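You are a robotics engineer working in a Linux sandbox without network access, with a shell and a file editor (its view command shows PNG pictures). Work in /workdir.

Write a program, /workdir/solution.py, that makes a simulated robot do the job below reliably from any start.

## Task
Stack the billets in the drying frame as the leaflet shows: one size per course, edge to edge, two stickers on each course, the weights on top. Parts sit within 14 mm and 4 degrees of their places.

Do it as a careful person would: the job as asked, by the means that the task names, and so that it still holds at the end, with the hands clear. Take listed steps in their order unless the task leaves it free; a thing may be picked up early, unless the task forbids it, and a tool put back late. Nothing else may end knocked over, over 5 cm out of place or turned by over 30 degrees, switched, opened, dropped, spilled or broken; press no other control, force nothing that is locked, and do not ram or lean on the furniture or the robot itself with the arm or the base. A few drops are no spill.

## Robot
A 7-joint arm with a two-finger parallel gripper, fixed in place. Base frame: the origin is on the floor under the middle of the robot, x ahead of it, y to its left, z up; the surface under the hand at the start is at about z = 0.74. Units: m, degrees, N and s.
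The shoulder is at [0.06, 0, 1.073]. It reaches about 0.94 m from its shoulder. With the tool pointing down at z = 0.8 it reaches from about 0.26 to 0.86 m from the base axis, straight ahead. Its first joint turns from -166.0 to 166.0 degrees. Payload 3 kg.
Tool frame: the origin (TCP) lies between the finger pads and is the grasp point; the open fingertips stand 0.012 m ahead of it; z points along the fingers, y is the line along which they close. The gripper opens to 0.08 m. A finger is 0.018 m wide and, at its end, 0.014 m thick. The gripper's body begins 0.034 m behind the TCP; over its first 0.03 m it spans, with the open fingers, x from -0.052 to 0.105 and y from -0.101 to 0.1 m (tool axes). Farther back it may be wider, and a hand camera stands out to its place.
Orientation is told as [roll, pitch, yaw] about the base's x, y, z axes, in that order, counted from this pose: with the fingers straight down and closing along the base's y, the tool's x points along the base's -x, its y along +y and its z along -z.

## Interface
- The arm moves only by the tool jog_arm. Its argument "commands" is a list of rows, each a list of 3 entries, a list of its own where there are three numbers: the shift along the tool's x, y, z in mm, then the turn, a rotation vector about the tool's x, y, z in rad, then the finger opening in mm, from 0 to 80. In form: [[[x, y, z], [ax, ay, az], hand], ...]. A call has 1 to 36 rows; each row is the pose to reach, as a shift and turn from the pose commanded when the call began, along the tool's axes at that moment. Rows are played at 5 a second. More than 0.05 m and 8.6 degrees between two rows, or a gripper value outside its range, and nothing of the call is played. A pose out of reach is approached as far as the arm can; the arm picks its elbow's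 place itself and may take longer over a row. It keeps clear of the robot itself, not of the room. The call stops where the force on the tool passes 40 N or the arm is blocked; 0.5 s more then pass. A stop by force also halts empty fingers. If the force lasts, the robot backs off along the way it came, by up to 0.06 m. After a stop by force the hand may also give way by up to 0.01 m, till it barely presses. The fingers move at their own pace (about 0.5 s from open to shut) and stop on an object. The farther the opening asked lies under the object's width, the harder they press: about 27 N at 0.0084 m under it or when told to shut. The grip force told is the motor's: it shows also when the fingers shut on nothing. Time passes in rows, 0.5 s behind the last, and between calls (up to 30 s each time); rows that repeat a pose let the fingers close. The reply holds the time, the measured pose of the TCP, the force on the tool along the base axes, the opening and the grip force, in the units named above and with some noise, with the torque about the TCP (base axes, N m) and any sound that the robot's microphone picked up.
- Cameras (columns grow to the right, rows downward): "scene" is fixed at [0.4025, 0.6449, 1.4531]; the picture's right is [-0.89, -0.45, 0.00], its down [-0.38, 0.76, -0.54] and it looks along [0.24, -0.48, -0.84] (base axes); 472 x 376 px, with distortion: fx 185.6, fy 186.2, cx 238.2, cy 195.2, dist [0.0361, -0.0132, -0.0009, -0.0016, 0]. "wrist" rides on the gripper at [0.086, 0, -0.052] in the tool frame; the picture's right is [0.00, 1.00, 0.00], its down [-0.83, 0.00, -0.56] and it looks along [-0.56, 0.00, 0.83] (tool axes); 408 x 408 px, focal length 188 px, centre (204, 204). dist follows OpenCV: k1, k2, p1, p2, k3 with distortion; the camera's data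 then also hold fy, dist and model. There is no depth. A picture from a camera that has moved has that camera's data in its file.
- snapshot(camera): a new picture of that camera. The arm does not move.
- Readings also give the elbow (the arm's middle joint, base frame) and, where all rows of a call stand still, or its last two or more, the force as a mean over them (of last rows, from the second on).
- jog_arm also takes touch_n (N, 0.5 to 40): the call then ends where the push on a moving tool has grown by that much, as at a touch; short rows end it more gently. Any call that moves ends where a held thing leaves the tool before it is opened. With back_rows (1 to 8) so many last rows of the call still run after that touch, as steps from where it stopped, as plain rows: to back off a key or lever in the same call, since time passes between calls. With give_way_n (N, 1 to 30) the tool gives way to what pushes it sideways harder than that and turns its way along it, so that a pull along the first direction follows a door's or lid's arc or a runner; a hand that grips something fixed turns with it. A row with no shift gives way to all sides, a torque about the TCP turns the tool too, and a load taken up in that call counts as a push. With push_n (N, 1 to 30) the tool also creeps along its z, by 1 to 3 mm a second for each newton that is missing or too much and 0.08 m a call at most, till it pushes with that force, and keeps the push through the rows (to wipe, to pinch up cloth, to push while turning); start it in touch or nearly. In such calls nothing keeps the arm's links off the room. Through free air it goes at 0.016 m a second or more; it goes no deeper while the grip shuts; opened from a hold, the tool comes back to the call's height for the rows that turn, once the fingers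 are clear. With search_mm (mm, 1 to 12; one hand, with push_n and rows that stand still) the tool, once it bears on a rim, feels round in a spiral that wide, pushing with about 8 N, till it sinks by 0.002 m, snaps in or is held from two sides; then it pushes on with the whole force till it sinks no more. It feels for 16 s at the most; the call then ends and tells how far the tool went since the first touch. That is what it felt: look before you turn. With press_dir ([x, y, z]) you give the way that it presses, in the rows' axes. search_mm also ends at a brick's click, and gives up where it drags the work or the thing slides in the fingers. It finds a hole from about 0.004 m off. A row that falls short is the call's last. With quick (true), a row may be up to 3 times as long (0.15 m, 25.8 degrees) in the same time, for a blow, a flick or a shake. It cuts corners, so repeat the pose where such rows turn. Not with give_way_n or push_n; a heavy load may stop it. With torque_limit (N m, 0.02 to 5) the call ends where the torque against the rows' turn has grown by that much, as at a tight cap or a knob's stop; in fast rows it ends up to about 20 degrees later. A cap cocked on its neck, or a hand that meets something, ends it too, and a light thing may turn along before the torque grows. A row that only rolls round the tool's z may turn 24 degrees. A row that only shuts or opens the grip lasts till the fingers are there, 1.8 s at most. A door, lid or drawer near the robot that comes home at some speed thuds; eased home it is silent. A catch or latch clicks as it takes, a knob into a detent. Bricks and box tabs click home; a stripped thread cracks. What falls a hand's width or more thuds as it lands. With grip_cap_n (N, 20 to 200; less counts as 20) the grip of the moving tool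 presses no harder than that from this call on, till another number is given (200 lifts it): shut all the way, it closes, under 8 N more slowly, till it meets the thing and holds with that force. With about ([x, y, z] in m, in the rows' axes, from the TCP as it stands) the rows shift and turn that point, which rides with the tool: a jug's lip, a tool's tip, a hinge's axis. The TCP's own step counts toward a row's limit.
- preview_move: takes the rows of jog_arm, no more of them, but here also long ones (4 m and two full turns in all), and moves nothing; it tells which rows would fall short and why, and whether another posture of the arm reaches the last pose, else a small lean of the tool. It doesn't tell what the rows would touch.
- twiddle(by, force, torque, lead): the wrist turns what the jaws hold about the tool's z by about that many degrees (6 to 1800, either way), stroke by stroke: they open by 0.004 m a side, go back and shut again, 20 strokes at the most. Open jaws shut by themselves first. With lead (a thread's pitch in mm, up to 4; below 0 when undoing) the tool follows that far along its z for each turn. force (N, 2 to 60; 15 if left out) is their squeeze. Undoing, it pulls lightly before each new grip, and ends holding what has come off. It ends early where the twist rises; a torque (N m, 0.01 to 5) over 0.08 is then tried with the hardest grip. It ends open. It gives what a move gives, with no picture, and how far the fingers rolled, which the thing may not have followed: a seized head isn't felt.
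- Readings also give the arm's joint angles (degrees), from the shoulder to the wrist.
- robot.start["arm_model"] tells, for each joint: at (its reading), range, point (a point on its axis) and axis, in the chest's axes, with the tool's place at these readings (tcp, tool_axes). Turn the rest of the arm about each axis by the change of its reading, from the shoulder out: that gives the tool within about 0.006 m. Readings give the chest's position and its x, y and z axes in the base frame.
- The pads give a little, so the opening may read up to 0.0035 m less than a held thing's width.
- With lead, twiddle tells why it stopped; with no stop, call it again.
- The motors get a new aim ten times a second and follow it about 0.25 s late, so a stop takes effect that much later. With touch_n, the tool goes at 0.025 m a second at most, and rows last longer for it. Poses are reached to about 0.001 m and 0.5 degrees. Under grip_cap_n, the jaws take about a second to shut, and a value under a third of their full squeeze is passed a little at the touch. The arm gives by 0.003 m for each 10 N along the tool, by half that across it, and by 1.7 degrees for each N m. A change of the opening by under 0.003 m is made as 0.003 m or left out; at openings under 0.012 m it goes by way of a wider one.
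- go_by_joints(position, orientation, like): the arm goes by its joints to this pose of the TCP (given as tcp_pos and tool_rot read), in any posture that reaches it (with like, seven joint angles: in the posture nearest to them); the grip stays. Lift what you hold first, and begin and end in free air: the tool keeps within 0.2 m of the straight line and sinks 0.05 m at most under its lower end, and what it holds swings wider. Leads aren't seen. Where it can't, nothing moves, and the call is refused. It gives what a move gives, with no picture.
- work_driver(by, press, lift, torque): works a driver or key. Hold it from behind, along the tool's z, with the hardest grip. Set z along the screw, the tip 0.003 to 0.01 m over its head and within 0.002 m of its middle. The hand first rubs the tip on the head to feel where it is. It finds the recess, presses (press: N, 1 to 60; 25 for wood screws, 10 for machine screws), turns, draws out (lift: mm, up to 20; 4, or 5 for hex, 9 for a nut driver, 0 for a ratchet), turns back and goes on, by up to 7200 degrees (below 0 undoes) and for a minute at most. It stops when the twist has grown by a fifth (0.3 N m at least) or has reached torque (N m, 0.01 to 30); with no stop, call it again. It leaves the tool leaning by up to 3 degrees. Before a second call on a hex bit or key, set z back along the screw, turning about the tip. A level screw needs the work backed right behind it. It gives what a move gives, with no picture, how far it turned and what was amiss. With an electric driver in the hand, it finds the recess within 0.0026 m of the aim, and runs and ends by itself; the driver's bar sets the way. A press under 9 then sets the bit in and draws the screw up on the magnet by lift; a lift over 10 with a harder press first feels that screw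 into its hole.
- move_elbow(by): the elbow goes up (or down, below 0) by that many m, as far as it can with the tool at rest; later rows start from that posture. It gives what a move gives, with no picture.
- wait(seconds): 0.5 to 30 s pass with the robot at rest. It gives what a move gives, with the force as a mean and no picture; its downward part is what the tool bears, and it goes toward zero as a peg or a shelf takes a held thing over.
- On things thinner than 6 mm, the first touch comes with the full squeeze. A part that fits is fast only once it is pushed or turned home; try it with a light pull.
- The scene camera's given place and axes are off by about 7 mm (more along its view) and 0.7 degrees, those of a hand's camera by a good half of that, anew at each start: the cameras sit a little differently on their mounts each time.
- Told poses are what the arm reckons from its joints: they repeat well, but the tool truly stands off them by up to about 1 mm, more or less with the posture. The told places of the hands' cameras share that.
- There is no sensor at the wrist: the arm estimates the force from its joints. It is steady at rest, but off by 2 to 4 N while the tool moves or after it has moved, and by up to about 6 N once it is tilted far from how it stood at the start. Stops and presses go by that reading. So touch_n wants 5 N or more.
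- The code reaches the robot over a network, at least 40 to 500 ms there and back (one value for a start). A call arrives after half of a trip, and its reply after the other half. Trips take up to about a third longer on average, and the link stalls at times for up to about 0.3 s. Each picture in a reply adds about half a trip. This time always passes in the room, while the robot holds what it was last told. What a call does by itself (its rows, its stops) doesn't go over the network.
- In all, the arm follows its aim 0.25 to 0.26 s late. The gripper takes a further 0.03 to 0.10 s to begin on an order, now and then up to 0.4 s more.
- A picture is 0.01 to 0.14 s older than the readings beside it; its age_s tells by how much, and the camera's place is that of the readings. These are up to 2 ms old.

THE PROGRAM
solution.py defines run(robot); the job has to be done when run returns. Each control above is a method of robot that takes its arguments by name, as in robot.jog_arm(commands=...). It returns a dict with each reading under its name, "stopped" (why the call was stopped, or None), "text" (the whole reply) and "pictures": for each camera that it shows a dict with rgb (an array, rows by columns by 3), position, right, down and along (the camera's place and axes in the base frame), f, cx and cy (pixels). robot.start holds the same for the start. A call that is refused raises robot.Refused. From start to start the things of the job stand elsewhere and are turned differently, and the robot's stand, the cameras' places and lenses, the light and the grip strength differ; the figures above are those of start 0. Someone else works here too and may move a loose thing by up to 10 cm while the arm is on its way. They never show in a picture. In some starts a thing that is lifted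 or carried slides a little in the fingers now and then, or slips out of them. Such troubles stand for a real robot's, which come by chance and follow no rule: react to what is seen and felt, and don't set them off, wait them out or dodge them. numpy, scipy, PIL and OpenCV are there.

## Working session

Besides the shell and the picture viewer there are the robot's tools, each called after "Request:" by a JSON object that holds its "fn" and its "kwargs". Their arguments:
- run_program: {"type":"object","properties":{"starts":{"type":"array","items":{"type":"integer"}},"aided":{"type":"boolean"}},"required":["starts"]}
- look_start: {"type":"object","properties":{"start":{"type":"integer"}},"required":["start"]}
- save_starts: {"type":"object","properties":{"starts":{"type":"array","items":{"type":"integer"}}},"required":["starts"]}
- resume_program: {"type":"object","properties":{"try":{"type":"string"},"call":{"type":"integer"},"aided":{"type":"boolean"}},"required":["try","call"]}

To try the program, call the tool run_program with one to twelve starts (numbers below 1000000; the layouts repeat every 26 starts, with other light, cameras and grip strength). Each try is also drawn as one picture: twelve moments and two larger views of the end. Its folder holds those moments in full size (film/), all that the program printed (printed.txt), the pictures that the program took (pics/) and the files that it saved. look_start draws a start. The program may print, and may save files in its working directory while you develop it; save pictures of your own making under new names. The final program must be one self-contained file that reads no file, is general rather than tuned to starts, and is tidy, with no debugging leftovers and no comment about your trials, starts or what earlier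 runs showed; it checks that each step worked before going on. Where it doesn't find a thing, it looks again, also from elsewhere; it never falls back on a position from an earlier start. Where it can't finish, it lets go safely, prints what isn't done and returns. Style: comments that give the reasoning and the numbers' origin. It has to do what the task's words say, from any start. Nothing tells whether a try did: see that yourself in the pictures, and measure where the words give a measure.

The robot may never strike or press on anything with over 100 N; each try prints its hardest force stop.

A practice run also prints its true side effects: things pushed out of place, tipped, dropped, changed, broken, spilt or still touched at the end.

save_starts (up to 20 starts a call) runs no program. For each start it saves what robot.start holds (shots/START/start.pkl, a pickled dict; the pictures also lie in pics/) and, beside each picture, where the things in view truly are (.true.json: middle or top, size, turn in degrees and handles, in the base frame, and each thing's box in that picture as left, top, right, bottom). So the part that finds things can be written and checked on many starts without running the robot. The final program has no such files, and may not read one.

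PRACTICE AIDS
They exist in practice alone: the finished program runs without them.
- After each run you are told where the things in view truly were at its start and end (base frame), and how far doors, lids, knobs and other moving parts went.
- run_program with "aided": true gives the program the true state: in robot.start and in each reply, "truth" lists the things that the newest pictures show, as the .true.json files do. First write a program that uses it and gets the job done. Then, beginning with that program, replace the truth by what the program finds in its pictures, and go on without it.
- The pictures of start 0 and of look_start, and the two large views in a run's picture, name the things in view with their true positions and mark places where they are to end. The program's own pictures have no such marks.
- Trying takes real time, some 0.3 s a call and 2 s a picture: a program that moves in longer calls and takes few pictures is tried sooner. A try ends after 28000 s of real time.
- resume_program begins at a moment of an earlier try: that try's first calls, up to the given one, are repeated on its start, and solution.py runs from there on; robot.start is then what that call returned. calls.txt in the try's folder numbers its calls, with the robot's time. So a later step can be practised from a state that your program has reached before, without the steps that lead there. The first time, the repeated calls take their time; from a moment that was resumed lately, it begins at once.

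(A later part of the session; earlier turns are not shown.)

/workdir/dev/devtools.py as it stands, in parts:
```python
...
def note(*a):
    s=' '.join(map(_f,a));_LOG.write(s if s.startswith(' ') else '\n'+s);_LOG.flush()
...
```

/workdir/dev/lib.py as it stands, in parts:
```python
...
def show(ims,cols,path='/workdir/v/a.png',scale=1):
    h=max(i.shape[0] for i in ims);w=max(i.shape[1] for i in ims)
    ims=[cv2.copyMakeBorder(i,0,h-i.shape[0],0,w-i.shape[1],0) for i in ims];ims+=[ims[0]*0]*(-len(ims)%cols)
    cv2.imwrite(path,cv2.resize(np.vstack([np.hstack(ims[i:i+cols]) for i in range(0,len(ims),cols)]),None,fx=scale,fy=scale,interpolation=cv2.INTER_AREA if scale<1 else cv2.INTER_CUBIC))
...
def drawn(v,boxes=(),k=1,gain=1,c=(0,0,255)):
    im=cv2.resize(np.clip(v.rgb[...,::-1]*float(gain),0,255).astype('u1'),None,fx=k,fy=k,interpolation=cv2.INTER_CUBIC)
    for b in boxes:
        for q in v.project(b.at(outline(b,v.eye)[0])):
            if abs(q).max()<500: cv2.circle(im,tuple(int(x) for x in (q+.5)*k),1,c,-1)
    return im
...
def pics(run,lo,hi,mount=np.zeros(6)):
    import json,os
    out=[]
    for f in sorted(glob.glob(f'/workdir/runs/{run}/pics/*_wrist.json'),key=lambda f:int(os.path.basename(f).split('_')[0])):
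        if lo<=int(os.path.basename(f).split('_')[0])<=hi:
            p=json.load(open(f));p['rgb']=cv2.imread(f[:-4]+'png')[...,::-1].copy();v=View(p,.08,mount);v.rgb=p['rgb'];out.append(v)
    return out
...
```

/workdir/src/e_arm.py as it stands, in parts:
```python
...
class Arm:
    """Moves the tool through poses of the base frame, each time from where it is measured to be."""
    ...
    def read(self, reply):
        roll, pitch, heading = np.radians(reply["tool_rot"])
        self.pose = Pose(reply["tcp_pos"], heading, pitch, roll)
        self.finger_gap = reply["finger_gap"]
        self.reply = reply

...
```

View /workdir/runs/042_start117/film.png

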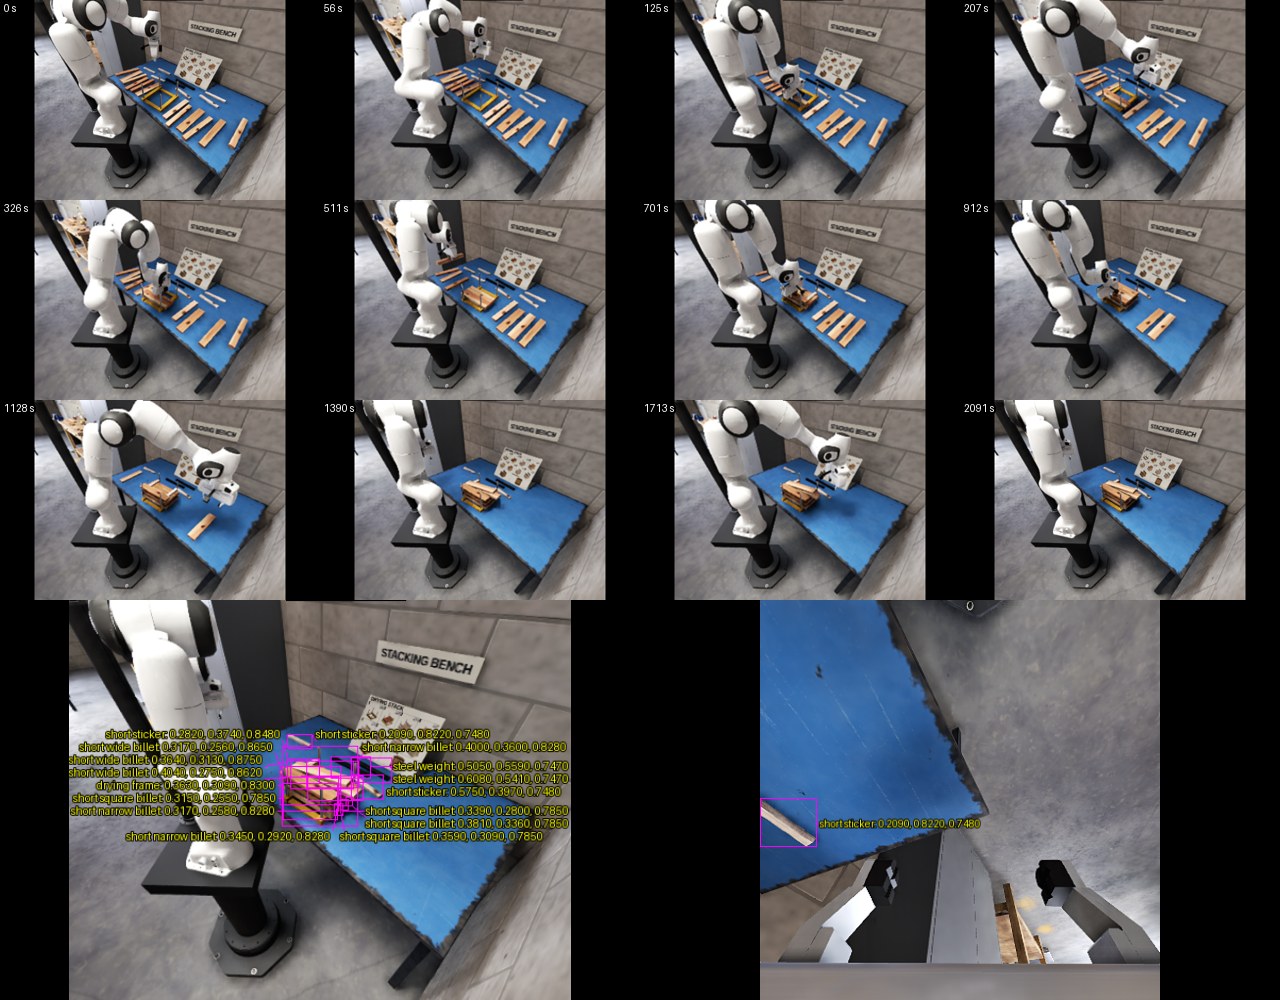

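```bash
cd /workdir; head -3 runs/042_start117/calls.txt | cut -c1-300; for s in 114 119 124 117; do echo == $s; grep -n -i "40 N\|force on\|passed\|left the\|leaves\|blocked" runs/042_start$s/calls.txt | cut -c1-330 | head; done; cut -d' ' -f3- runs/042_start114/calls.txt | cut -c1-25 | sed 's/[0-9.-]//g' | sort | uniq -c | sort -rn | head
```

```text
1 1.4 s jog_arm
2 5.3 s jog_arm
3 5.4 s snapshot
== 114
== 119
== 124
== 117
    594 s jog_arm
    121 s snapshot
     15 s move_elbow
```

```bash
cd /workdir && awk '$2>985 && $2<1260' runs/042_start117/calls.txt | tr '\n' ';' | sed 's/ s / /g; s/jog_arm/j/g; s/snapshot/S/g' | cut -c1-2500; ls runs/042_start117/pics | wc -l; ls runs/042_start117/pics | head -5; cat runs/042_start117/pics/$(ls runs/042_start117/pics | grep json | sed -n 100p) | tr -d ' \n' | cut -c1-600
```

```text
456 986.0 j;457 987.4 j;458 989.8 j;459 993.7 j;460 993.8 S;461 995.4 j;462 1001.0 j;463 1003.9 j;464 1005.1 j;465 1006.6 j;466 1008.4 j;467 1014.7 j;468 1014.8 S;469 1016.7 j;470 1019.3 j;471 1019.4 S;472 1020.6 j;473 1022.2 j;474 1024.9 j;475 1027.1 j;476 1028.1 j;477 1029.2 j;478 1030.2 j;479 1032.1 j;480 1033.2 j;481 1035.0 j;482 1036.8 j;483 1038.2 j;484 1040.5 j;485 1049.1 j;486 1050.4 move_elbow;487 1050.5 S;488 1052.5 j;489 1055.1 j;490 1055.2 S;491 1056.5 j;492 1058.2 j;493 1060.8 j;494 1062.2 j;495 1063.6 j;496 1066.1 j;497 1069.8 j;498 1069.9 S;499 1071.5 j;500 1077.2 j;501 1079.8 j;502 1081.0 j;503 1082.5 j;504 1084.3 j;505 1088.3 j;506 1088.4 S;507 1090.4 j;508 1093.0 j;509 1093.1 S;510 1094.5 j;511 1096.1 j;512 1098.7 j;513 1099.9 j;514 1101.3 j;515 1103.8 j;516 1107.6 j;517 1107.8 S;518 1109.3 j;519 1112.9 j;520 1114.3 j;521 1116.0 j;522 1118.8 j;523 1120.0 j;524 1121.4 j;525 1123.3 j;526 1128.3 j;527 1128.4 S;528 1130.6 j;529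 1133.2 j;530 1133.3 S;531 1134.5 j;532 1136.2 j;533 1138.8 j;534 1140.0 j;535 1141.4 j;536 1143.9 j;537 1147.1 j;538 1148.5 j;539 1153.4 j;540 1153.5 S;541 1155.7 j;542 1155.8 S;543 1157.9 j;544 1158.0 S;545 1160.2 j;546 1160.3 S;547 1162.4 j;548 1162.5 S;549 1167.5 j;550 1167.6 S;551 1171.3 j;552 1171.4 S;553 1175.2 j;554 1175.3 S;555 1179.0 j;556 1179.2 S;557 1185.1 j;558 1188.1 j;559 1189.3 move_elbow;560 1189.4 S;561 1191.5 j;562 1191.7 S;563 1193.8 j;564 1194.0 S;565 1196.1 j;566 1196.2 S;567 1198.3 j;568 1198.5 S;569 1200.6 j;570 1200.7 S;571 1202.8 j;572 1203.0 S;573 1205.1 j;574 1205.2 S;575 1207.3 j;576 1208.7 move_elbow;577 1208.8 S;578 1210.9 j;579 1211.0 S;580 1216.2 j;581 1216.3 S;582 1218.5 j;583 1218.6 S;584 1220.7 j;585 1220.8 S;586 1223.0 j;587 1223.3 S;588 1225.4 j;589 1225.6 S;590 1227.7 j;591 1227.8 S;592 1229.9 j;593 1230.1 S;594 1232.2 j;595 1232.3 S;596 1234.4 j;597 1234.6 S;598 1245.3 j;599 1248.3 j;600 1248.5 S;601 1250.6 j;602 1253.2 j;603 1253.4 S;604 1254.5 j;605 1256.2 j;606 1258.8 j;
748
000_scene.json
000_scene.png
000_wrist.json
000_wrist.png
004_wrist.json
{"position":[0.4828,0.3597,1.0826],"right":[-0.6473,0.7622,-0.0032],"down":[0.7029,0.5986,0.384],"along":[0.2947,0.2463,-0.9234],"f":188.4,"cx":204.0,"cy":204.0,"age_s":0.035}
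```

```bash
cd /workdir && cat > /tmp/p.py <<'EOF'
exec(open('/workdir/dev/lib.py').read())
V=pics('042_start117',505,560)
for v in V: print(np.round(v.tool.centre,3))
show([drawn(v) for v in V[:3]+V[3:6]+V[10:14]],5,scale=.75)
EOF
python /tmp/p.py | tr '\n' ' '; ls runs/042_start117/pics | grep png | sed -n 118,140p | tr '\n' ' '
```

```text
[0.285 0.373 0.989] [0.838 0.371 0.989] [0.84  0.374 0.851] [0.78  0.346 0.99 ] [0.781 0.346 0.837] [0.441 0.247 0.99 ] [0.607 0.075 0.989] 1190_wrist.png 1192_wrist.png 1194_wrist.png 1196_wrist.png 1198_wrist.png 1200_wrist.png 1202_wrist.png 1204_wrist.png 1206_wrist.png 1208_wrist.png 1210_wrist.png 1212_wrist.png 1215_wrist.png 1217_wrist.png 1219_wrist.png 1222_wrist.png 1224_wrist.png 1226_wrist.png 1228_wrist.png 122_wrist.png 1230_wrist.png 1232_wrist.png 1234_wrist.png 
```

View /workdir/v/a.png

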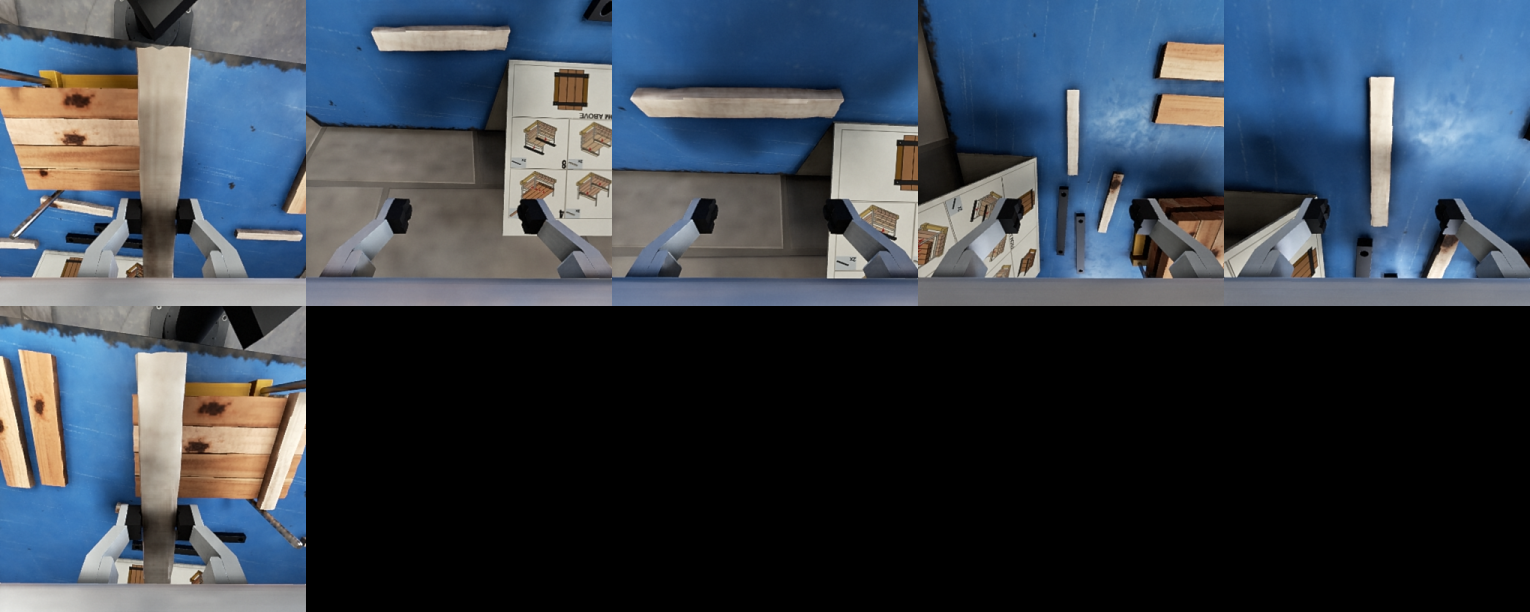

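```bash
cd /workdir && cat > /tmp/p.py <<'EOF'
exec(open('/workdir/dev/lib.py').read())
V=pics('042_start117',561,700)
for i,v in enumerate(V[:24]): print(i,np.round(v.tool.centre,3))
show([drawn(v) for v in V[:24] if np.linalg.norm(v.tool.centre[:2]-(.363,.309))<.15][:8],4,scale=.85)
EOF
python /tmp/p.py | tr '\n' ' '
```

```text
0 [0.607 0.074 0.834] 1 [0.32  0.257 0.988] 2 [0.68  0.023 0.992] 3 [0.679 0.024 0.834] 4 [0.479 0.01  1.015] 5 [0.446 0.166 1.014] 6 [0.356 0.296 1.015] 7 [0.225 0.386 1.015] 8 [0.07  0.419 1.015] 9 [0.362 0.311 0.998] 10 [0.362 0.309 1.   ] 11 [0.362 0.31  1.   ] 12 [0.362 0.311 1.   ] 13 [ 0.66  -0.189  1.015] 14 [ 0.687 -0.034  1.015] 15 [0.677 0.122 1.015] 16 [0.628 0.271 1.014] 17 [0.543 0.404 1.015] 18 [0.428 0.51  1.016] 19 [0.29  0.586 1.015] 20 [0.138 0.624 1.015] 21 [-0.018  0.624  1.015] 22 [-0.17   0.587  1.014] 23 [-0.076  0.532  1.016] 
```

View /workdir/v/a.png

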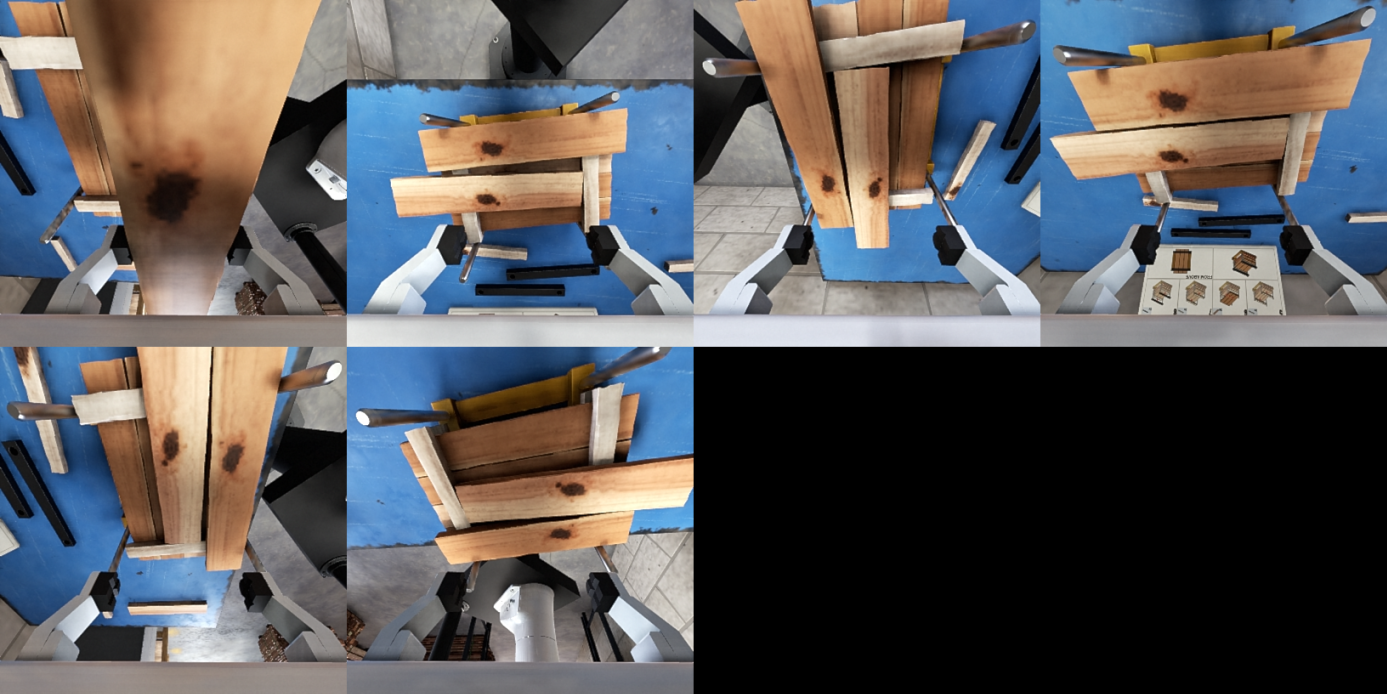

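```bash
cd /workdir && cat > dev/t44.py <<'EOF'
import re,glob,collections
D=collections.defaultdict(list);N=collections.Counter();runs=collections.defaultdict(list)
for f in sorted(glob.glob('/workdir/runs/0[2-4]*/log.txt')):
    L=open(f).read().split('\n');r=f.split('/')[-2]
    for i,l in enumerate(L):
        m=re.match(r'(\d+) (stack|carry) (\w+) \(.*?\) (-?\d+)',l)
        if m and ' grip' in l and 'DROP' not in l:
            N[m[3]]+=1
            k=re.search(r'down \(\S+ \S+ (\S+)\)',l) or re.search(r'thread \(\S+ \S+ (\S+)\)',l)
            g=re.search(r'grip \S+ (\S+)',l)
            if i+1<len(L) and 'slipped' in L[i+1] and not k: D[m[3]].append('OUT');runs[r].append(m[3]+':OUT@'+m[1])
            elif k and float(k[1])>2.5 and m[3]!='wei': D[m[3]].append(float(k[1]));runs[r].append(f'{m[3]}:{k[1]}@{m[1]}/p{m[4]}/f{g[1]}')
for k in N: print(k,N[k],sorted(D[k],key=str))
for r,v in runs.items(): print(r,*v)
EOF
python dev/t44.py | cut -c1-260
```

```text
squ 340 [16.1, 2.6, 2.8, 2.9, 2.9, 2.9, 3.1, 3.1, 3.2, 3.2, 3.2, 3.3, 3.3, 3.3, 3.4, 3.5, 3.6, 3.8, 3.9, 3.9, 4.2, 4.2, 4.2, 4.2, 4.4, 4.5, 4.5, 4.5, 4.6, 4.6, 4.7, 4.7, 4.7, 4.8, 4.9, 5.0, 5.4, 6.5, 6.8, 7.0, 7.1, 8.4, 9.3, 9.9]
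wei 282 ['OUT', 'OUT', 'OUT', 'OUT', 'OUT', 'OUT', 'OUT', 'OUT', 'OUT', 'OUT', 'OUT', 'OUT', 'OUT', 'OUT', 'OUT', 'OUT', 'OUT', 'OUT', 'OUT', 'OUT', 'OUT', 'OUT', 'OUT', 'OUT', 'OUT', 'OUT', 'OUT', 'OUT', 'OUT', 'OUT', 'OUT', 'OUT']
sti 397 [2.6, 2.6, 2.6, 2.6, 2.7, 2.7, 2.8, 2.8, 2.8, 2.8, 2.9, 3.0, 3.0, 3.0, 3.2, 3.2, 3.2, 3.3, 3.3, 3.3, 3.4, 3.4, 3.5, 3.5, 3.7, 3.7, 3.9, 4.0, 4.1, 4.2, 4.2, 4.3, 4.4, 4.5, 4.8, 5.6, 6.0, 8.2]
nar 277 [10.1, 11.6, 2.6, 2.7, 2.8, 2.9, 2.9, 3.0, 3.0, 3.3, 3.3, 3.3, 3.3, 3.3, 3.4, 3.4, 3.7, 3.7, 3.8, 4.0, 4.1, 4.1, 4.3, 4.3, 4.6, 5.0, 5.0, 5.2, 5.3, 5.3, 5.5, 5.6, 5.8, 6.4, 6.5, 6.5, 6.7, 6.9, 8.5, 9.9]
wid 217 [2.9, 3.3, 3.4, 3.6, 3.7, 3.9, 4.2, 4.2, 4.2, 4.4, 4.6, 4.7, 4.8, 5.3, 5.3, 5.4, 5.6, 5.7, 5.8, 5.9, 6.5, 6.9, 7.1, 7.2, 7.5, 7.9, 8.4]
022_start0 sti:3.0@12/p22/f27.4 sti:2.9@16/p22/f26.6
022_start19 squ:2.9@2/p0/f30.6
022_start7 squ:3.3@2/p0/f29.9
029_start1 squ:4.7@2/p0/f37.1 nar:5.8@8/p0/f37.0 nar:2.7@10/p14/f37.0
029_start13 sti:5.6@5/p14/f37.6 nar:2.9@8/p0/f37.8 sti:4.2@12/p14/f38.3 wid:5.7@14/p0/f37.6
029_start17 nar:8.5@7/p0/f41.2
029_start19 nar:2.8@9/p0/f31.5 nar:3.7@10/p0/f31.5
029_start24 squ:3.1@1/p0/f22.8 squ:4.5@3/p0/f23.0 sti:3.0@5/p14/f23.0 sti:3.4@6/p14/f23.0 wid:7.2@13/p0/f23.3
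029_start4 squ:3.5@1/p0/f24.8 sti:3.7@6/p14/f25.2 nar:4.3@7/p0/f24.9 wid:4.4@13/p0/f25.3 wei:OUT@19
029_start6 nar:4.1@9/p0/f28.4 wid:3.6@13/p0/f27.7
029_start7 nar:3.3@2/p0/f30.1
033_start32 wei:OUT@0 wei:OUT@0 squ:3.4@1/p0/f25.7 squ:3.2@3/p0/f25.5 sti:4.3@5/p14/f25.7 nar:10.1@10/p0/f26.1
033_start34 squ:2.6@1/p0/f28.3 squ:4.2@4/p0/f28.3 sti:2.6@12/p14/f28.3 wei:OUT@18
033_start35 wei:OUT@2 squ:4.7@4/p0/f28.6 sti:3.2@9/p0/f28.2 sti:2.6@11/p14/f27.8 wid:4.7@14/p7/f28.4 wei:OUT@18 wei:OUT@18
033_start36 nar:9.9@9/p0/f32.8 wid:3.7@13/p0/f33.2
033_start37 squ:3.2@0/p0/f37.8 squ:3.1@4/p0/f37.8 nar:5.0@10/p0/f38.0 wei:OUT@18
033_start40 squ:4.9@0/p14/f29.9 nar:3.3@10/p0/f30.0 wid:2.9@15/p0/f29.8
033_start42 squ:3.3@2/p0/f20.7 squ:4.6@4/p0/f21.2 sti:2.8@5/p14/f21.1 sti:3.3@6/p14/f21.4 nar:6.5@10/p0/f21.3 wid:3.9@15/p0/f21.0 wei:OUT@18
033_start47 squ:4.2@0/p14/f30.0 squ:6.8@3/p0/f29.9 sti:2.6@5/p14/f30.3 nar:3.3@9/p0/f29.9 sti:3.3@16/p0/f29.3
033_start48 squ:7.1@3/p0/f26.8 sti:3.0@5/p14/f27.1 nar:4.3@10/p7/f27.3 wid:5.6@15/p14/f26.5
033_start51 squ:3.6@0/p0/f42.0 nar:5.3@7/p0/f42.5 nar:3.3@8/p0/f43.5 nar:3.7@10/p0/f42.8 wid:4.8@13/p0/f42.7 wid:7.5@14/p0/f43.0
036_start52 squ:2.8@0/p14/f27.0 squ:2.9@3/p0/f26.8 nar:4.6@7/p0/f26.9
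036_start53 sti:2.7@1/p7/f23.6 squ:4.5@3/p0/f22.8 squ:4.2@4/p0/f23.1 sti:4.5@12/p14/f23.0 wid:5.9@13/p0/f22.9 sti:3.5@17/p14/f22.7
036_start54 squ:9.3@3/p0/f32.7 wid:3.4@14/p0/f32.8
036_start64 squ:4.7@1/p0/f22.0 nar:6.5@8/p0/f22.4 nar:3.8@10/p0/f22.4
036_start68 nar:4.0@7/p0/f37.3 nar:6.4@10/p0/f36.2
036_start75 nar:6.9@7/p0/f30.2 sti:3.2@11/p14/f30.1 wid:5.3@14/p0/f29.9 sti:3.4@17/p7/f30.6
036_start77 squ:3.8@0/p0/f44.8 nar:3.4@9/p7/f45.3 wid:4.6@15/p0/f45.0
038_start1 squ:4.2@3/p0/f36.8 squ:4.6@4/p0/f37.1 nar:5.2@7/p0/f36.9 nar:5.3@8/p0/f36.9 wid:6.5@13/p0/f36.9
038_start11 squ:3.3@4/p0/f21.2
038_start14 squ:5.0@0/p14/f20.3 squ:5.4@2/p0/f19.7 nar:3.0@9/p7/f20.0 wid:5.8@15/p0/f20.0 wei:OUT@18
038_start20 squ:4.8@1/p0/f42.9 nar:5.5@9/p0/f43.2 wid:4.2@13/p0/f43.3 wid:6.9@14/p0/f43.1 wid:4.2@15/p7/f43.0 sti:4.8@16/p7/f43.0 sti:8.2@17/p38/f43.1 wei:OUT@18 wei:OUT@18
038_start8 wei:OUT@1 wei:OUT@10 sti:3.5@12/p14/f37.9 wid:4.2@14/p0/f38.1 wei:OUT@18 wei:OUT@19
038_start9 squ:16.1@1/p-7/f22.0 wid:7.1@14/p7/f21.9 sti:2.8@16/p0/f22.0
039_start0 squ:8.4@1/p0/f26.9 wei:OUT@2 squ:3.9@4/p0/f27.0 sti:2.8@5/p14/f27.3 nar:2.6@10/p0/f27.4 wid:8.4@15/p7/f26.7
039_start11 squ:2.9@1/p0/f20.7 wei:OUT@4 wei:OUT@4 wei:OUT@4 sti:4.1@5/p14/f21.1 nar:3.0@7/p0/f21.2 nar:5.0@9/p0/f20.6 sti:3.3@12/p14/f20.3
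039_start17 sti:6.0@5/p14/f40.6 nar:2.9@7/p0/f41.1
039_start20 wei:OUT@0 sti:3.2@12/p14/f42.9 wid:5.4@15/p-7/f43.0 sti:4.2@16/p7/f42.6
039_start24 wei:OUT@4 nar:4.1@10/p14/f22.1 wid:5.3@13/p0/f22.8 wei:OUT@18 wei:OUT@18
039_start8 squ:3.2@0/p0/f37.5 sti:2.8@5/p14/f38.0 wei:OUT@15
039_start9 squ:4.4@0/p0/f22.0 squ:7.0@1/p0/f22.7 wei:OUT@10
041_start0 nar:3.4@10/p0/f27.0 wei:OUT@18 wei:OUT@19 wei:OUT@19
041_start10 squ:9.9@1/p0/f33.1 squ:6.5@4/p0/f33.0 nar:5.6@8/p0/f33.6 wid:3.3@14/p0/f33.0
041_start13 sti:2.6@6/p14/f37.5 nar:11.6@10/p0/f38.1 wid:7.9@15/p0/f37.6 sti:4.0@17/p0/f38.3 wei:OUT@18
041_start16 squ:3.9@4/p0/f25.4 sti:2.7@12/p14/f25.2
041_start24 squ:4.5@1/p0/f23.1 nar:3.3@8/p0/f22.7 wei:OUT@19
041_start9 wei:OUT@1 sti:4.4@5/p14/f21.8 nar:6.7@7/p0/f21.5 sti:3.7@16/p0/f22.5 sti:3.9@17/p0/f22.1
```

```bash
cd /workdir && cat >> dev/devtools.py <<'EOF'

_jog=Arm.jog
def _jog2(self,poses,**o):
    p0=self.pose;f0=self.reply["wrist_force"]
    s=_jog(self,poses,**o)
    if s and 'touch' not in s[:200]: note(' HALT',s[:110],list(o),'from',p0.centre*1e3,f0,'at',(self.pose.centre-p0.centre)*1e3,'aim',(poses[-1].centre-p0.centre)*1e3,self.reply["wrist_force"],self.reply["clock"])
    return s
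Arm.jog=_jog2
EOF
python dev/build.py dev/devtools.py
```

```text
(no output)
```

Request:
{"fn": "run_program", "kwargs": {"starts": [114,124,123,119], "aided": true}}

```text
start 114: the program ran to its end; ended at 1404 s after 679 calls; force stops 0; side effects: none; picture: runs/043_start114/film.png
truly, at the start (base frame, m): drying frame middle [0.518, 0.03, 0.83], turned -89.0 degrees; short square billet middle [0.436, 0.283, 0.755], turned -90.0 degrees; short square billet middle [0.398, 0.428, 0.755], turned -92.0 degrees; short square billet middle [0.46, -0.262, 0.755], turned -89.0 degrees; short square billet middle [0.453, -0.405, 0.755], turned -89.0 degrees; short square billet middle [0.417, -0.581, 0.755], turned -99.0 degrees; short sticker middle [0.635, 0.315, 0.748], turned 5.0 degrees; short sticker middle [0.762, -0.443, 0.748], turned -73.0 degrees; short narrow billet middle [0.451, 0.353, 0.752], turned -94.0 degrees; short narrow billet middle [0.516, 0.617, 0.752], turned -93.0 degrees; short narrow billet middle [0.473, -0.18, 0.752], turned 88.0 degrees; short narrow billet middle [0.42, -0.476, 0.752], turned -94.0 degrees; short sticker middle [0.695, 0.328, 0.748], turned 0.0 degrees; short sticker middle [0.675, -0.283, 0.748], turned -13.0 degrees; short wide billet middle [0.415, 0.216, 0.749], turned -90.0 degrees; short wide billet middle [0.427, 0.519, 0.749], turned -87.0 degrees
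truly, at the end (base frame, m): drying frame middle [0.518, 0.03, 0.83], turned -89.0 degrees; short square billet middle [0.518, 0.101, 0.785], turned 92.0 degrees; short square billet middle [0.521, 0.031, 0.785], turned -88.0 degrees; short square billet middle [0.517, 0.066, 0.785], turned -88.0 degrees; short square billet middle [0.52, -0.004, 0.785], turned -88.0 degrees; short square billet middle [0.521, -0.039, 0.785], turned -88.0 degrees; short sticker middle [0.619, 0.033, 0.808], turned 1.0 degrees; short sticker middle [0.418, 0.028, 0.882], turned 1.0 degrees; short narrow billet middle [0.522, 0.053, 0.828], turned 92.0 degrees; short narrow billet middle [0.522, -0.035, 0.828], turned -88.0 degrees; short narrow billet middle [0.518, 0.097, 0.828], turned 92.0 degrees; short narrow billet middle [0.521, 0.009, 0.828], turned -88.0 degrees; short sticker middle [0.619, 0.032, 0.848], turned 1.0 degrees; short sticker middle [0.419, 0.027, 0.808], turned 1.0 degrees; short wide billet middle [0.521, -0.027, 0.865], turned 91.0 degrees; short wide billet middle [0.52, 0.031, 0.865], turned -89.0 degrees
The stack is complete.

start 124: the program ran to its end; ended at 1791 s after 829 calls; force stops 0; side effects: none; picture: runs/043_start124/film.png
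truly, at the start (base frame, m): drying frame middle [0.477, 0.027, 0.83], turned -90.0 degrees; short square billet middle [0.448, 0.273, 0.755], turned -87.0 degrees; short square billet middle [0.413, 0.43, 0.755], turned -92.0 degrees; short square billet middle [0.443, -0.248, 0.755], turned -90.0 degrees; short square billet middle [0.461, -0.406, 0.755], turned -90.0 degrees; short square billet middle [0.411, -0.542, 0.755], turned 91.0 degrees; short sticker middle [0.646, 0.273, 0.748], turned -4.0 degrees; short sticker middle [0.621, -0.256, 0.748], turned 3.0 degrees; short narrow billet middle [0.429, 0.35, 0.752], turned 85.0 degrees; short narrow billet middle [0.459, 0.586, 0.752], turned -85.0 degrees; short narrow billet middle [0.446, -0.17, 0.752], turned 93.0 degrees; short narrow billet middle [0.399, -0.469, 0.752], turned -88.0 degrees; short sticker middle [0.708, 0.465, 0.748], turned -123.0 degrees; short sticker middle [0.687, -0.389, 0.748], turned -5.0 degrees; short wide billet middle [0.441, 0.204, 0.749], turned -90.0 degrees; short wide billet middle [0.426, 0.504, 0.749], turned -90.0 degrees
truly, at the end (base frame, m): drying frame middle [0.477, 0.027, 0.83], turned -90.0 degrees; short square billet middle [0.476, 0.064, 0.785], turned -90.0 degrees; short square billet middle [0.478, 0.029, 0.785], turned -90.0 degrees; short square billet middle [0.475, 0.099, 0.785], turned -90.0 degrees; short square billet middle [0.48, -0.006, 0.785], turned -90.0 degrees; short square billet middle [0.479, -0.041, 0.785], turned 90.0 degrees; short sticker middle [0.376, 0.028, 0.808], turned 0.0 degrees; short sticker middle [0.576, 0.03, 0.808], turned -180.0 degrees; short narrow billet middle [0.476, 0.094, 0.828], turned -90.0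 degrees; short narrow billet middle [0.479, 0.006, 0.828], turned -90.0 degrees; short narrow billet middle [0.48, -0.038, 0.828], turned 90.0 degrees; short narrow billet middle [0.478, 0.05, 0.828], turned -90.0 degrees; short sticker middle [0.576, 0.03, 0.882], turned 180.0 degrees; short sticker middle [0.377, 0.029, 0.848], turned 0.0 degrees; short wide billet middle [0.481, -0.029, 0.865], turned -90.0 degrees; short wide billet middle [0.48, 0.029, 0.865], turned -90.0 degrees
Looking again: the fingers did not meet the weight's top
Looking again: the part slipped out of the fingers
The stack is complete.

start 123: the program ran to its end; ended at 2191 s after 1049 calls; force stops 0; side effects: none; picture: runs/043_start123/film.png
truly, at the start (base frame, m): drying frame middle [0.382, -0.045, 0.83], turned -101.0 degrees; short square billet middle [0.431, 0.239, 0.755], turned -86.0 degrees; short square billet middle [0.561, 0.385, 0.755], turned 88.0 degrees; short square billet middle [0.454, -0.3, 0.755], turned -89.0 degrees; short square billet middle [0.439, -0.455, 0.755], turned -90.0 degrees; short square billet middle [0.474, -0.647, 0.755], turned -75.0 degrees; short sticker middle [0.638, 0.234, 0.748], turned 4.0 degrees; short sticker middle [0.648, -0.091, 0.748], turned -4.0 degrees; short narrow billet middle [0.426, 0.304, 0.752], turned -90.0 degrees; short narrow billet middle [0.505, 0.568, 0.752], turned -77.0 degrees; short narrow billet middle [0.428, -0.228, 0.752], turned -91.0 degrees; short narrow billet middle [0.484, -0.539, 0.752], turned -82.0 degrees; short sticker middle [0.688, 0.23, 0.748], turned -1.0 degrees; short sticker middle [0.672, -0.374, 0.748], turned 7.0 degrees; short wide billet middle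 [0.446, 0.148, 0.749], turned -92.0 degrees; short wide billet middle [0.45, 0.464, 0.749], turned -89.0 degrees
truly, at the end (base frame, m): drying frame middle [0.382, -0.045, 0.83], turned -101.0 degrees; short square billet middle [0.397, 0.022, 0.785], turned -101.0 degrees; short narrow billet middle [0.396, 0.02, 0.828], turned 79.0 degrees; short sticker middle [0.284, -0.026, 0.848], turned -11.0 degrees; short wide billet middle [0.395, 0.012, 0.865], turned 79.0 degrees; short wide billet middle [0.384, -0.045, 0.865], turned -101.0 degrees; short wide billet middle [0.372, -0.102, 0.865], turned -101.0 degrees; short sticker middle [0.48, -0.064, 0.882], turned -10.0 degrees; short sticker middle [0.284, -0.027, 0.882], turned -10.0 degrees; steel weight middle [0.283, -0.027, 0.897], turned -101.0 degrees; steel weight middle [0.48, -0.064, 0.897], turned 79.0 degrees
Looking again: the arm fell short
Looking again: the arm fell short
Looking again: a weight is not where it was
Looking again: the weight lies too close to the frame for this move
The stack is complete.

start 119: the program ran to its end; ended at 1628 s after 856 calls; force stops 0; side effects: none; picture: runs/043_start119/film.png
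truly, at the start (base frame, m): drying frame middle [0.496, 0.027, 0.83], turned 4.0 degrees; short square billet middle [0.438, 0.278, 0.755], turned -90.0 degrees; short square billet middle [0.439, 0.418, 0.755], turned -89.0 degrees; short square billet middle [0.433, -0.256, 0.755], turned -86.0 degrees; short square billet middle [0.494, -0.401, 0.755], turned -88.0 degrees; short square billet middle [0.628, -0.553, 0.755], turned 89.0 degrees; short sticker middle [0.633, 0.276, 0.748], turned 178.0 degrees; short sticker middle [0.619, -0.216, 0.748], turned 3.0 degrees; short narrow billet middle [0.448, 0.353, 0.752], turned -93.0 degrees; short narrow billet middle [0.617, 0.598, 0.752], turned -82.0 degrees; short narrow billet middle [0.414, -0.184, 0.752], turned -92.0 degrees; short narrow billet middle [0.557, -0.479, 0.752], turned -95.0 degrees; short sticker middle [0.688, 0.243, 0.748], turned 0.0 degrees; short sticker middle [0.698, -0.264, 0.748], turned 1.0 degrees; short wide billet middle [0.447, 0.205, 0.749], turned -91.0 degrees; short wide billet middle [0.429, 0.493, 0.749], turned -88.0 degrees
truly, at the end (base frame, m): drying frame middle [0.496, 0.027, 0.83], turned 4.0 degrees; short square billet middle [0.529, 0.03, 0.785], turned -176.0 degrees; short square billet middle [0.459, 0.026, 0.785], turned 4.0 degrees; short square billet middle [0.424, 0.021, 0.785], turned 4.0 degrees; short square billet middle [0.494, 0.028, 0.785], turned 4.0 degrees; short square billet middle [0.563, 0.033, 0.785], turned -176.0 degrees; short sticker middle [0.488, 0.128, 0.848], turned -86.0 degrees; short narrow billet middle [0.473, 0.028, 0.828], turned -176.0 degrees; short narrow billet middle [0.561, 0.032, 0.828], turned -176.0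 degrees; short narrow billet middle [0.43, 0.022, 0.828], turned 4.0 degrees; short narrow billet middle [0.517, 0.028, 0.828], turned 4.0 degrees; short wide billet middle [0.552, 0.034, 0.865], turned -176.0 degrees; short wide billet middle [0.494, 0.028, 0.865], turned 4.0 degrees; short wide billet middle [0.436, 0.023, 0.865], turned 4.0 degrees; short sticker middle [0.488, 0.128, 0.882], turned -86.0 degrees; short sticker middle [0.504, -0.072, 0.882], turned -85.0 degrees
Looking again: the part slipped out of the fingers
Looking again: the part slipped out of the fingers
The stack is complete.
```

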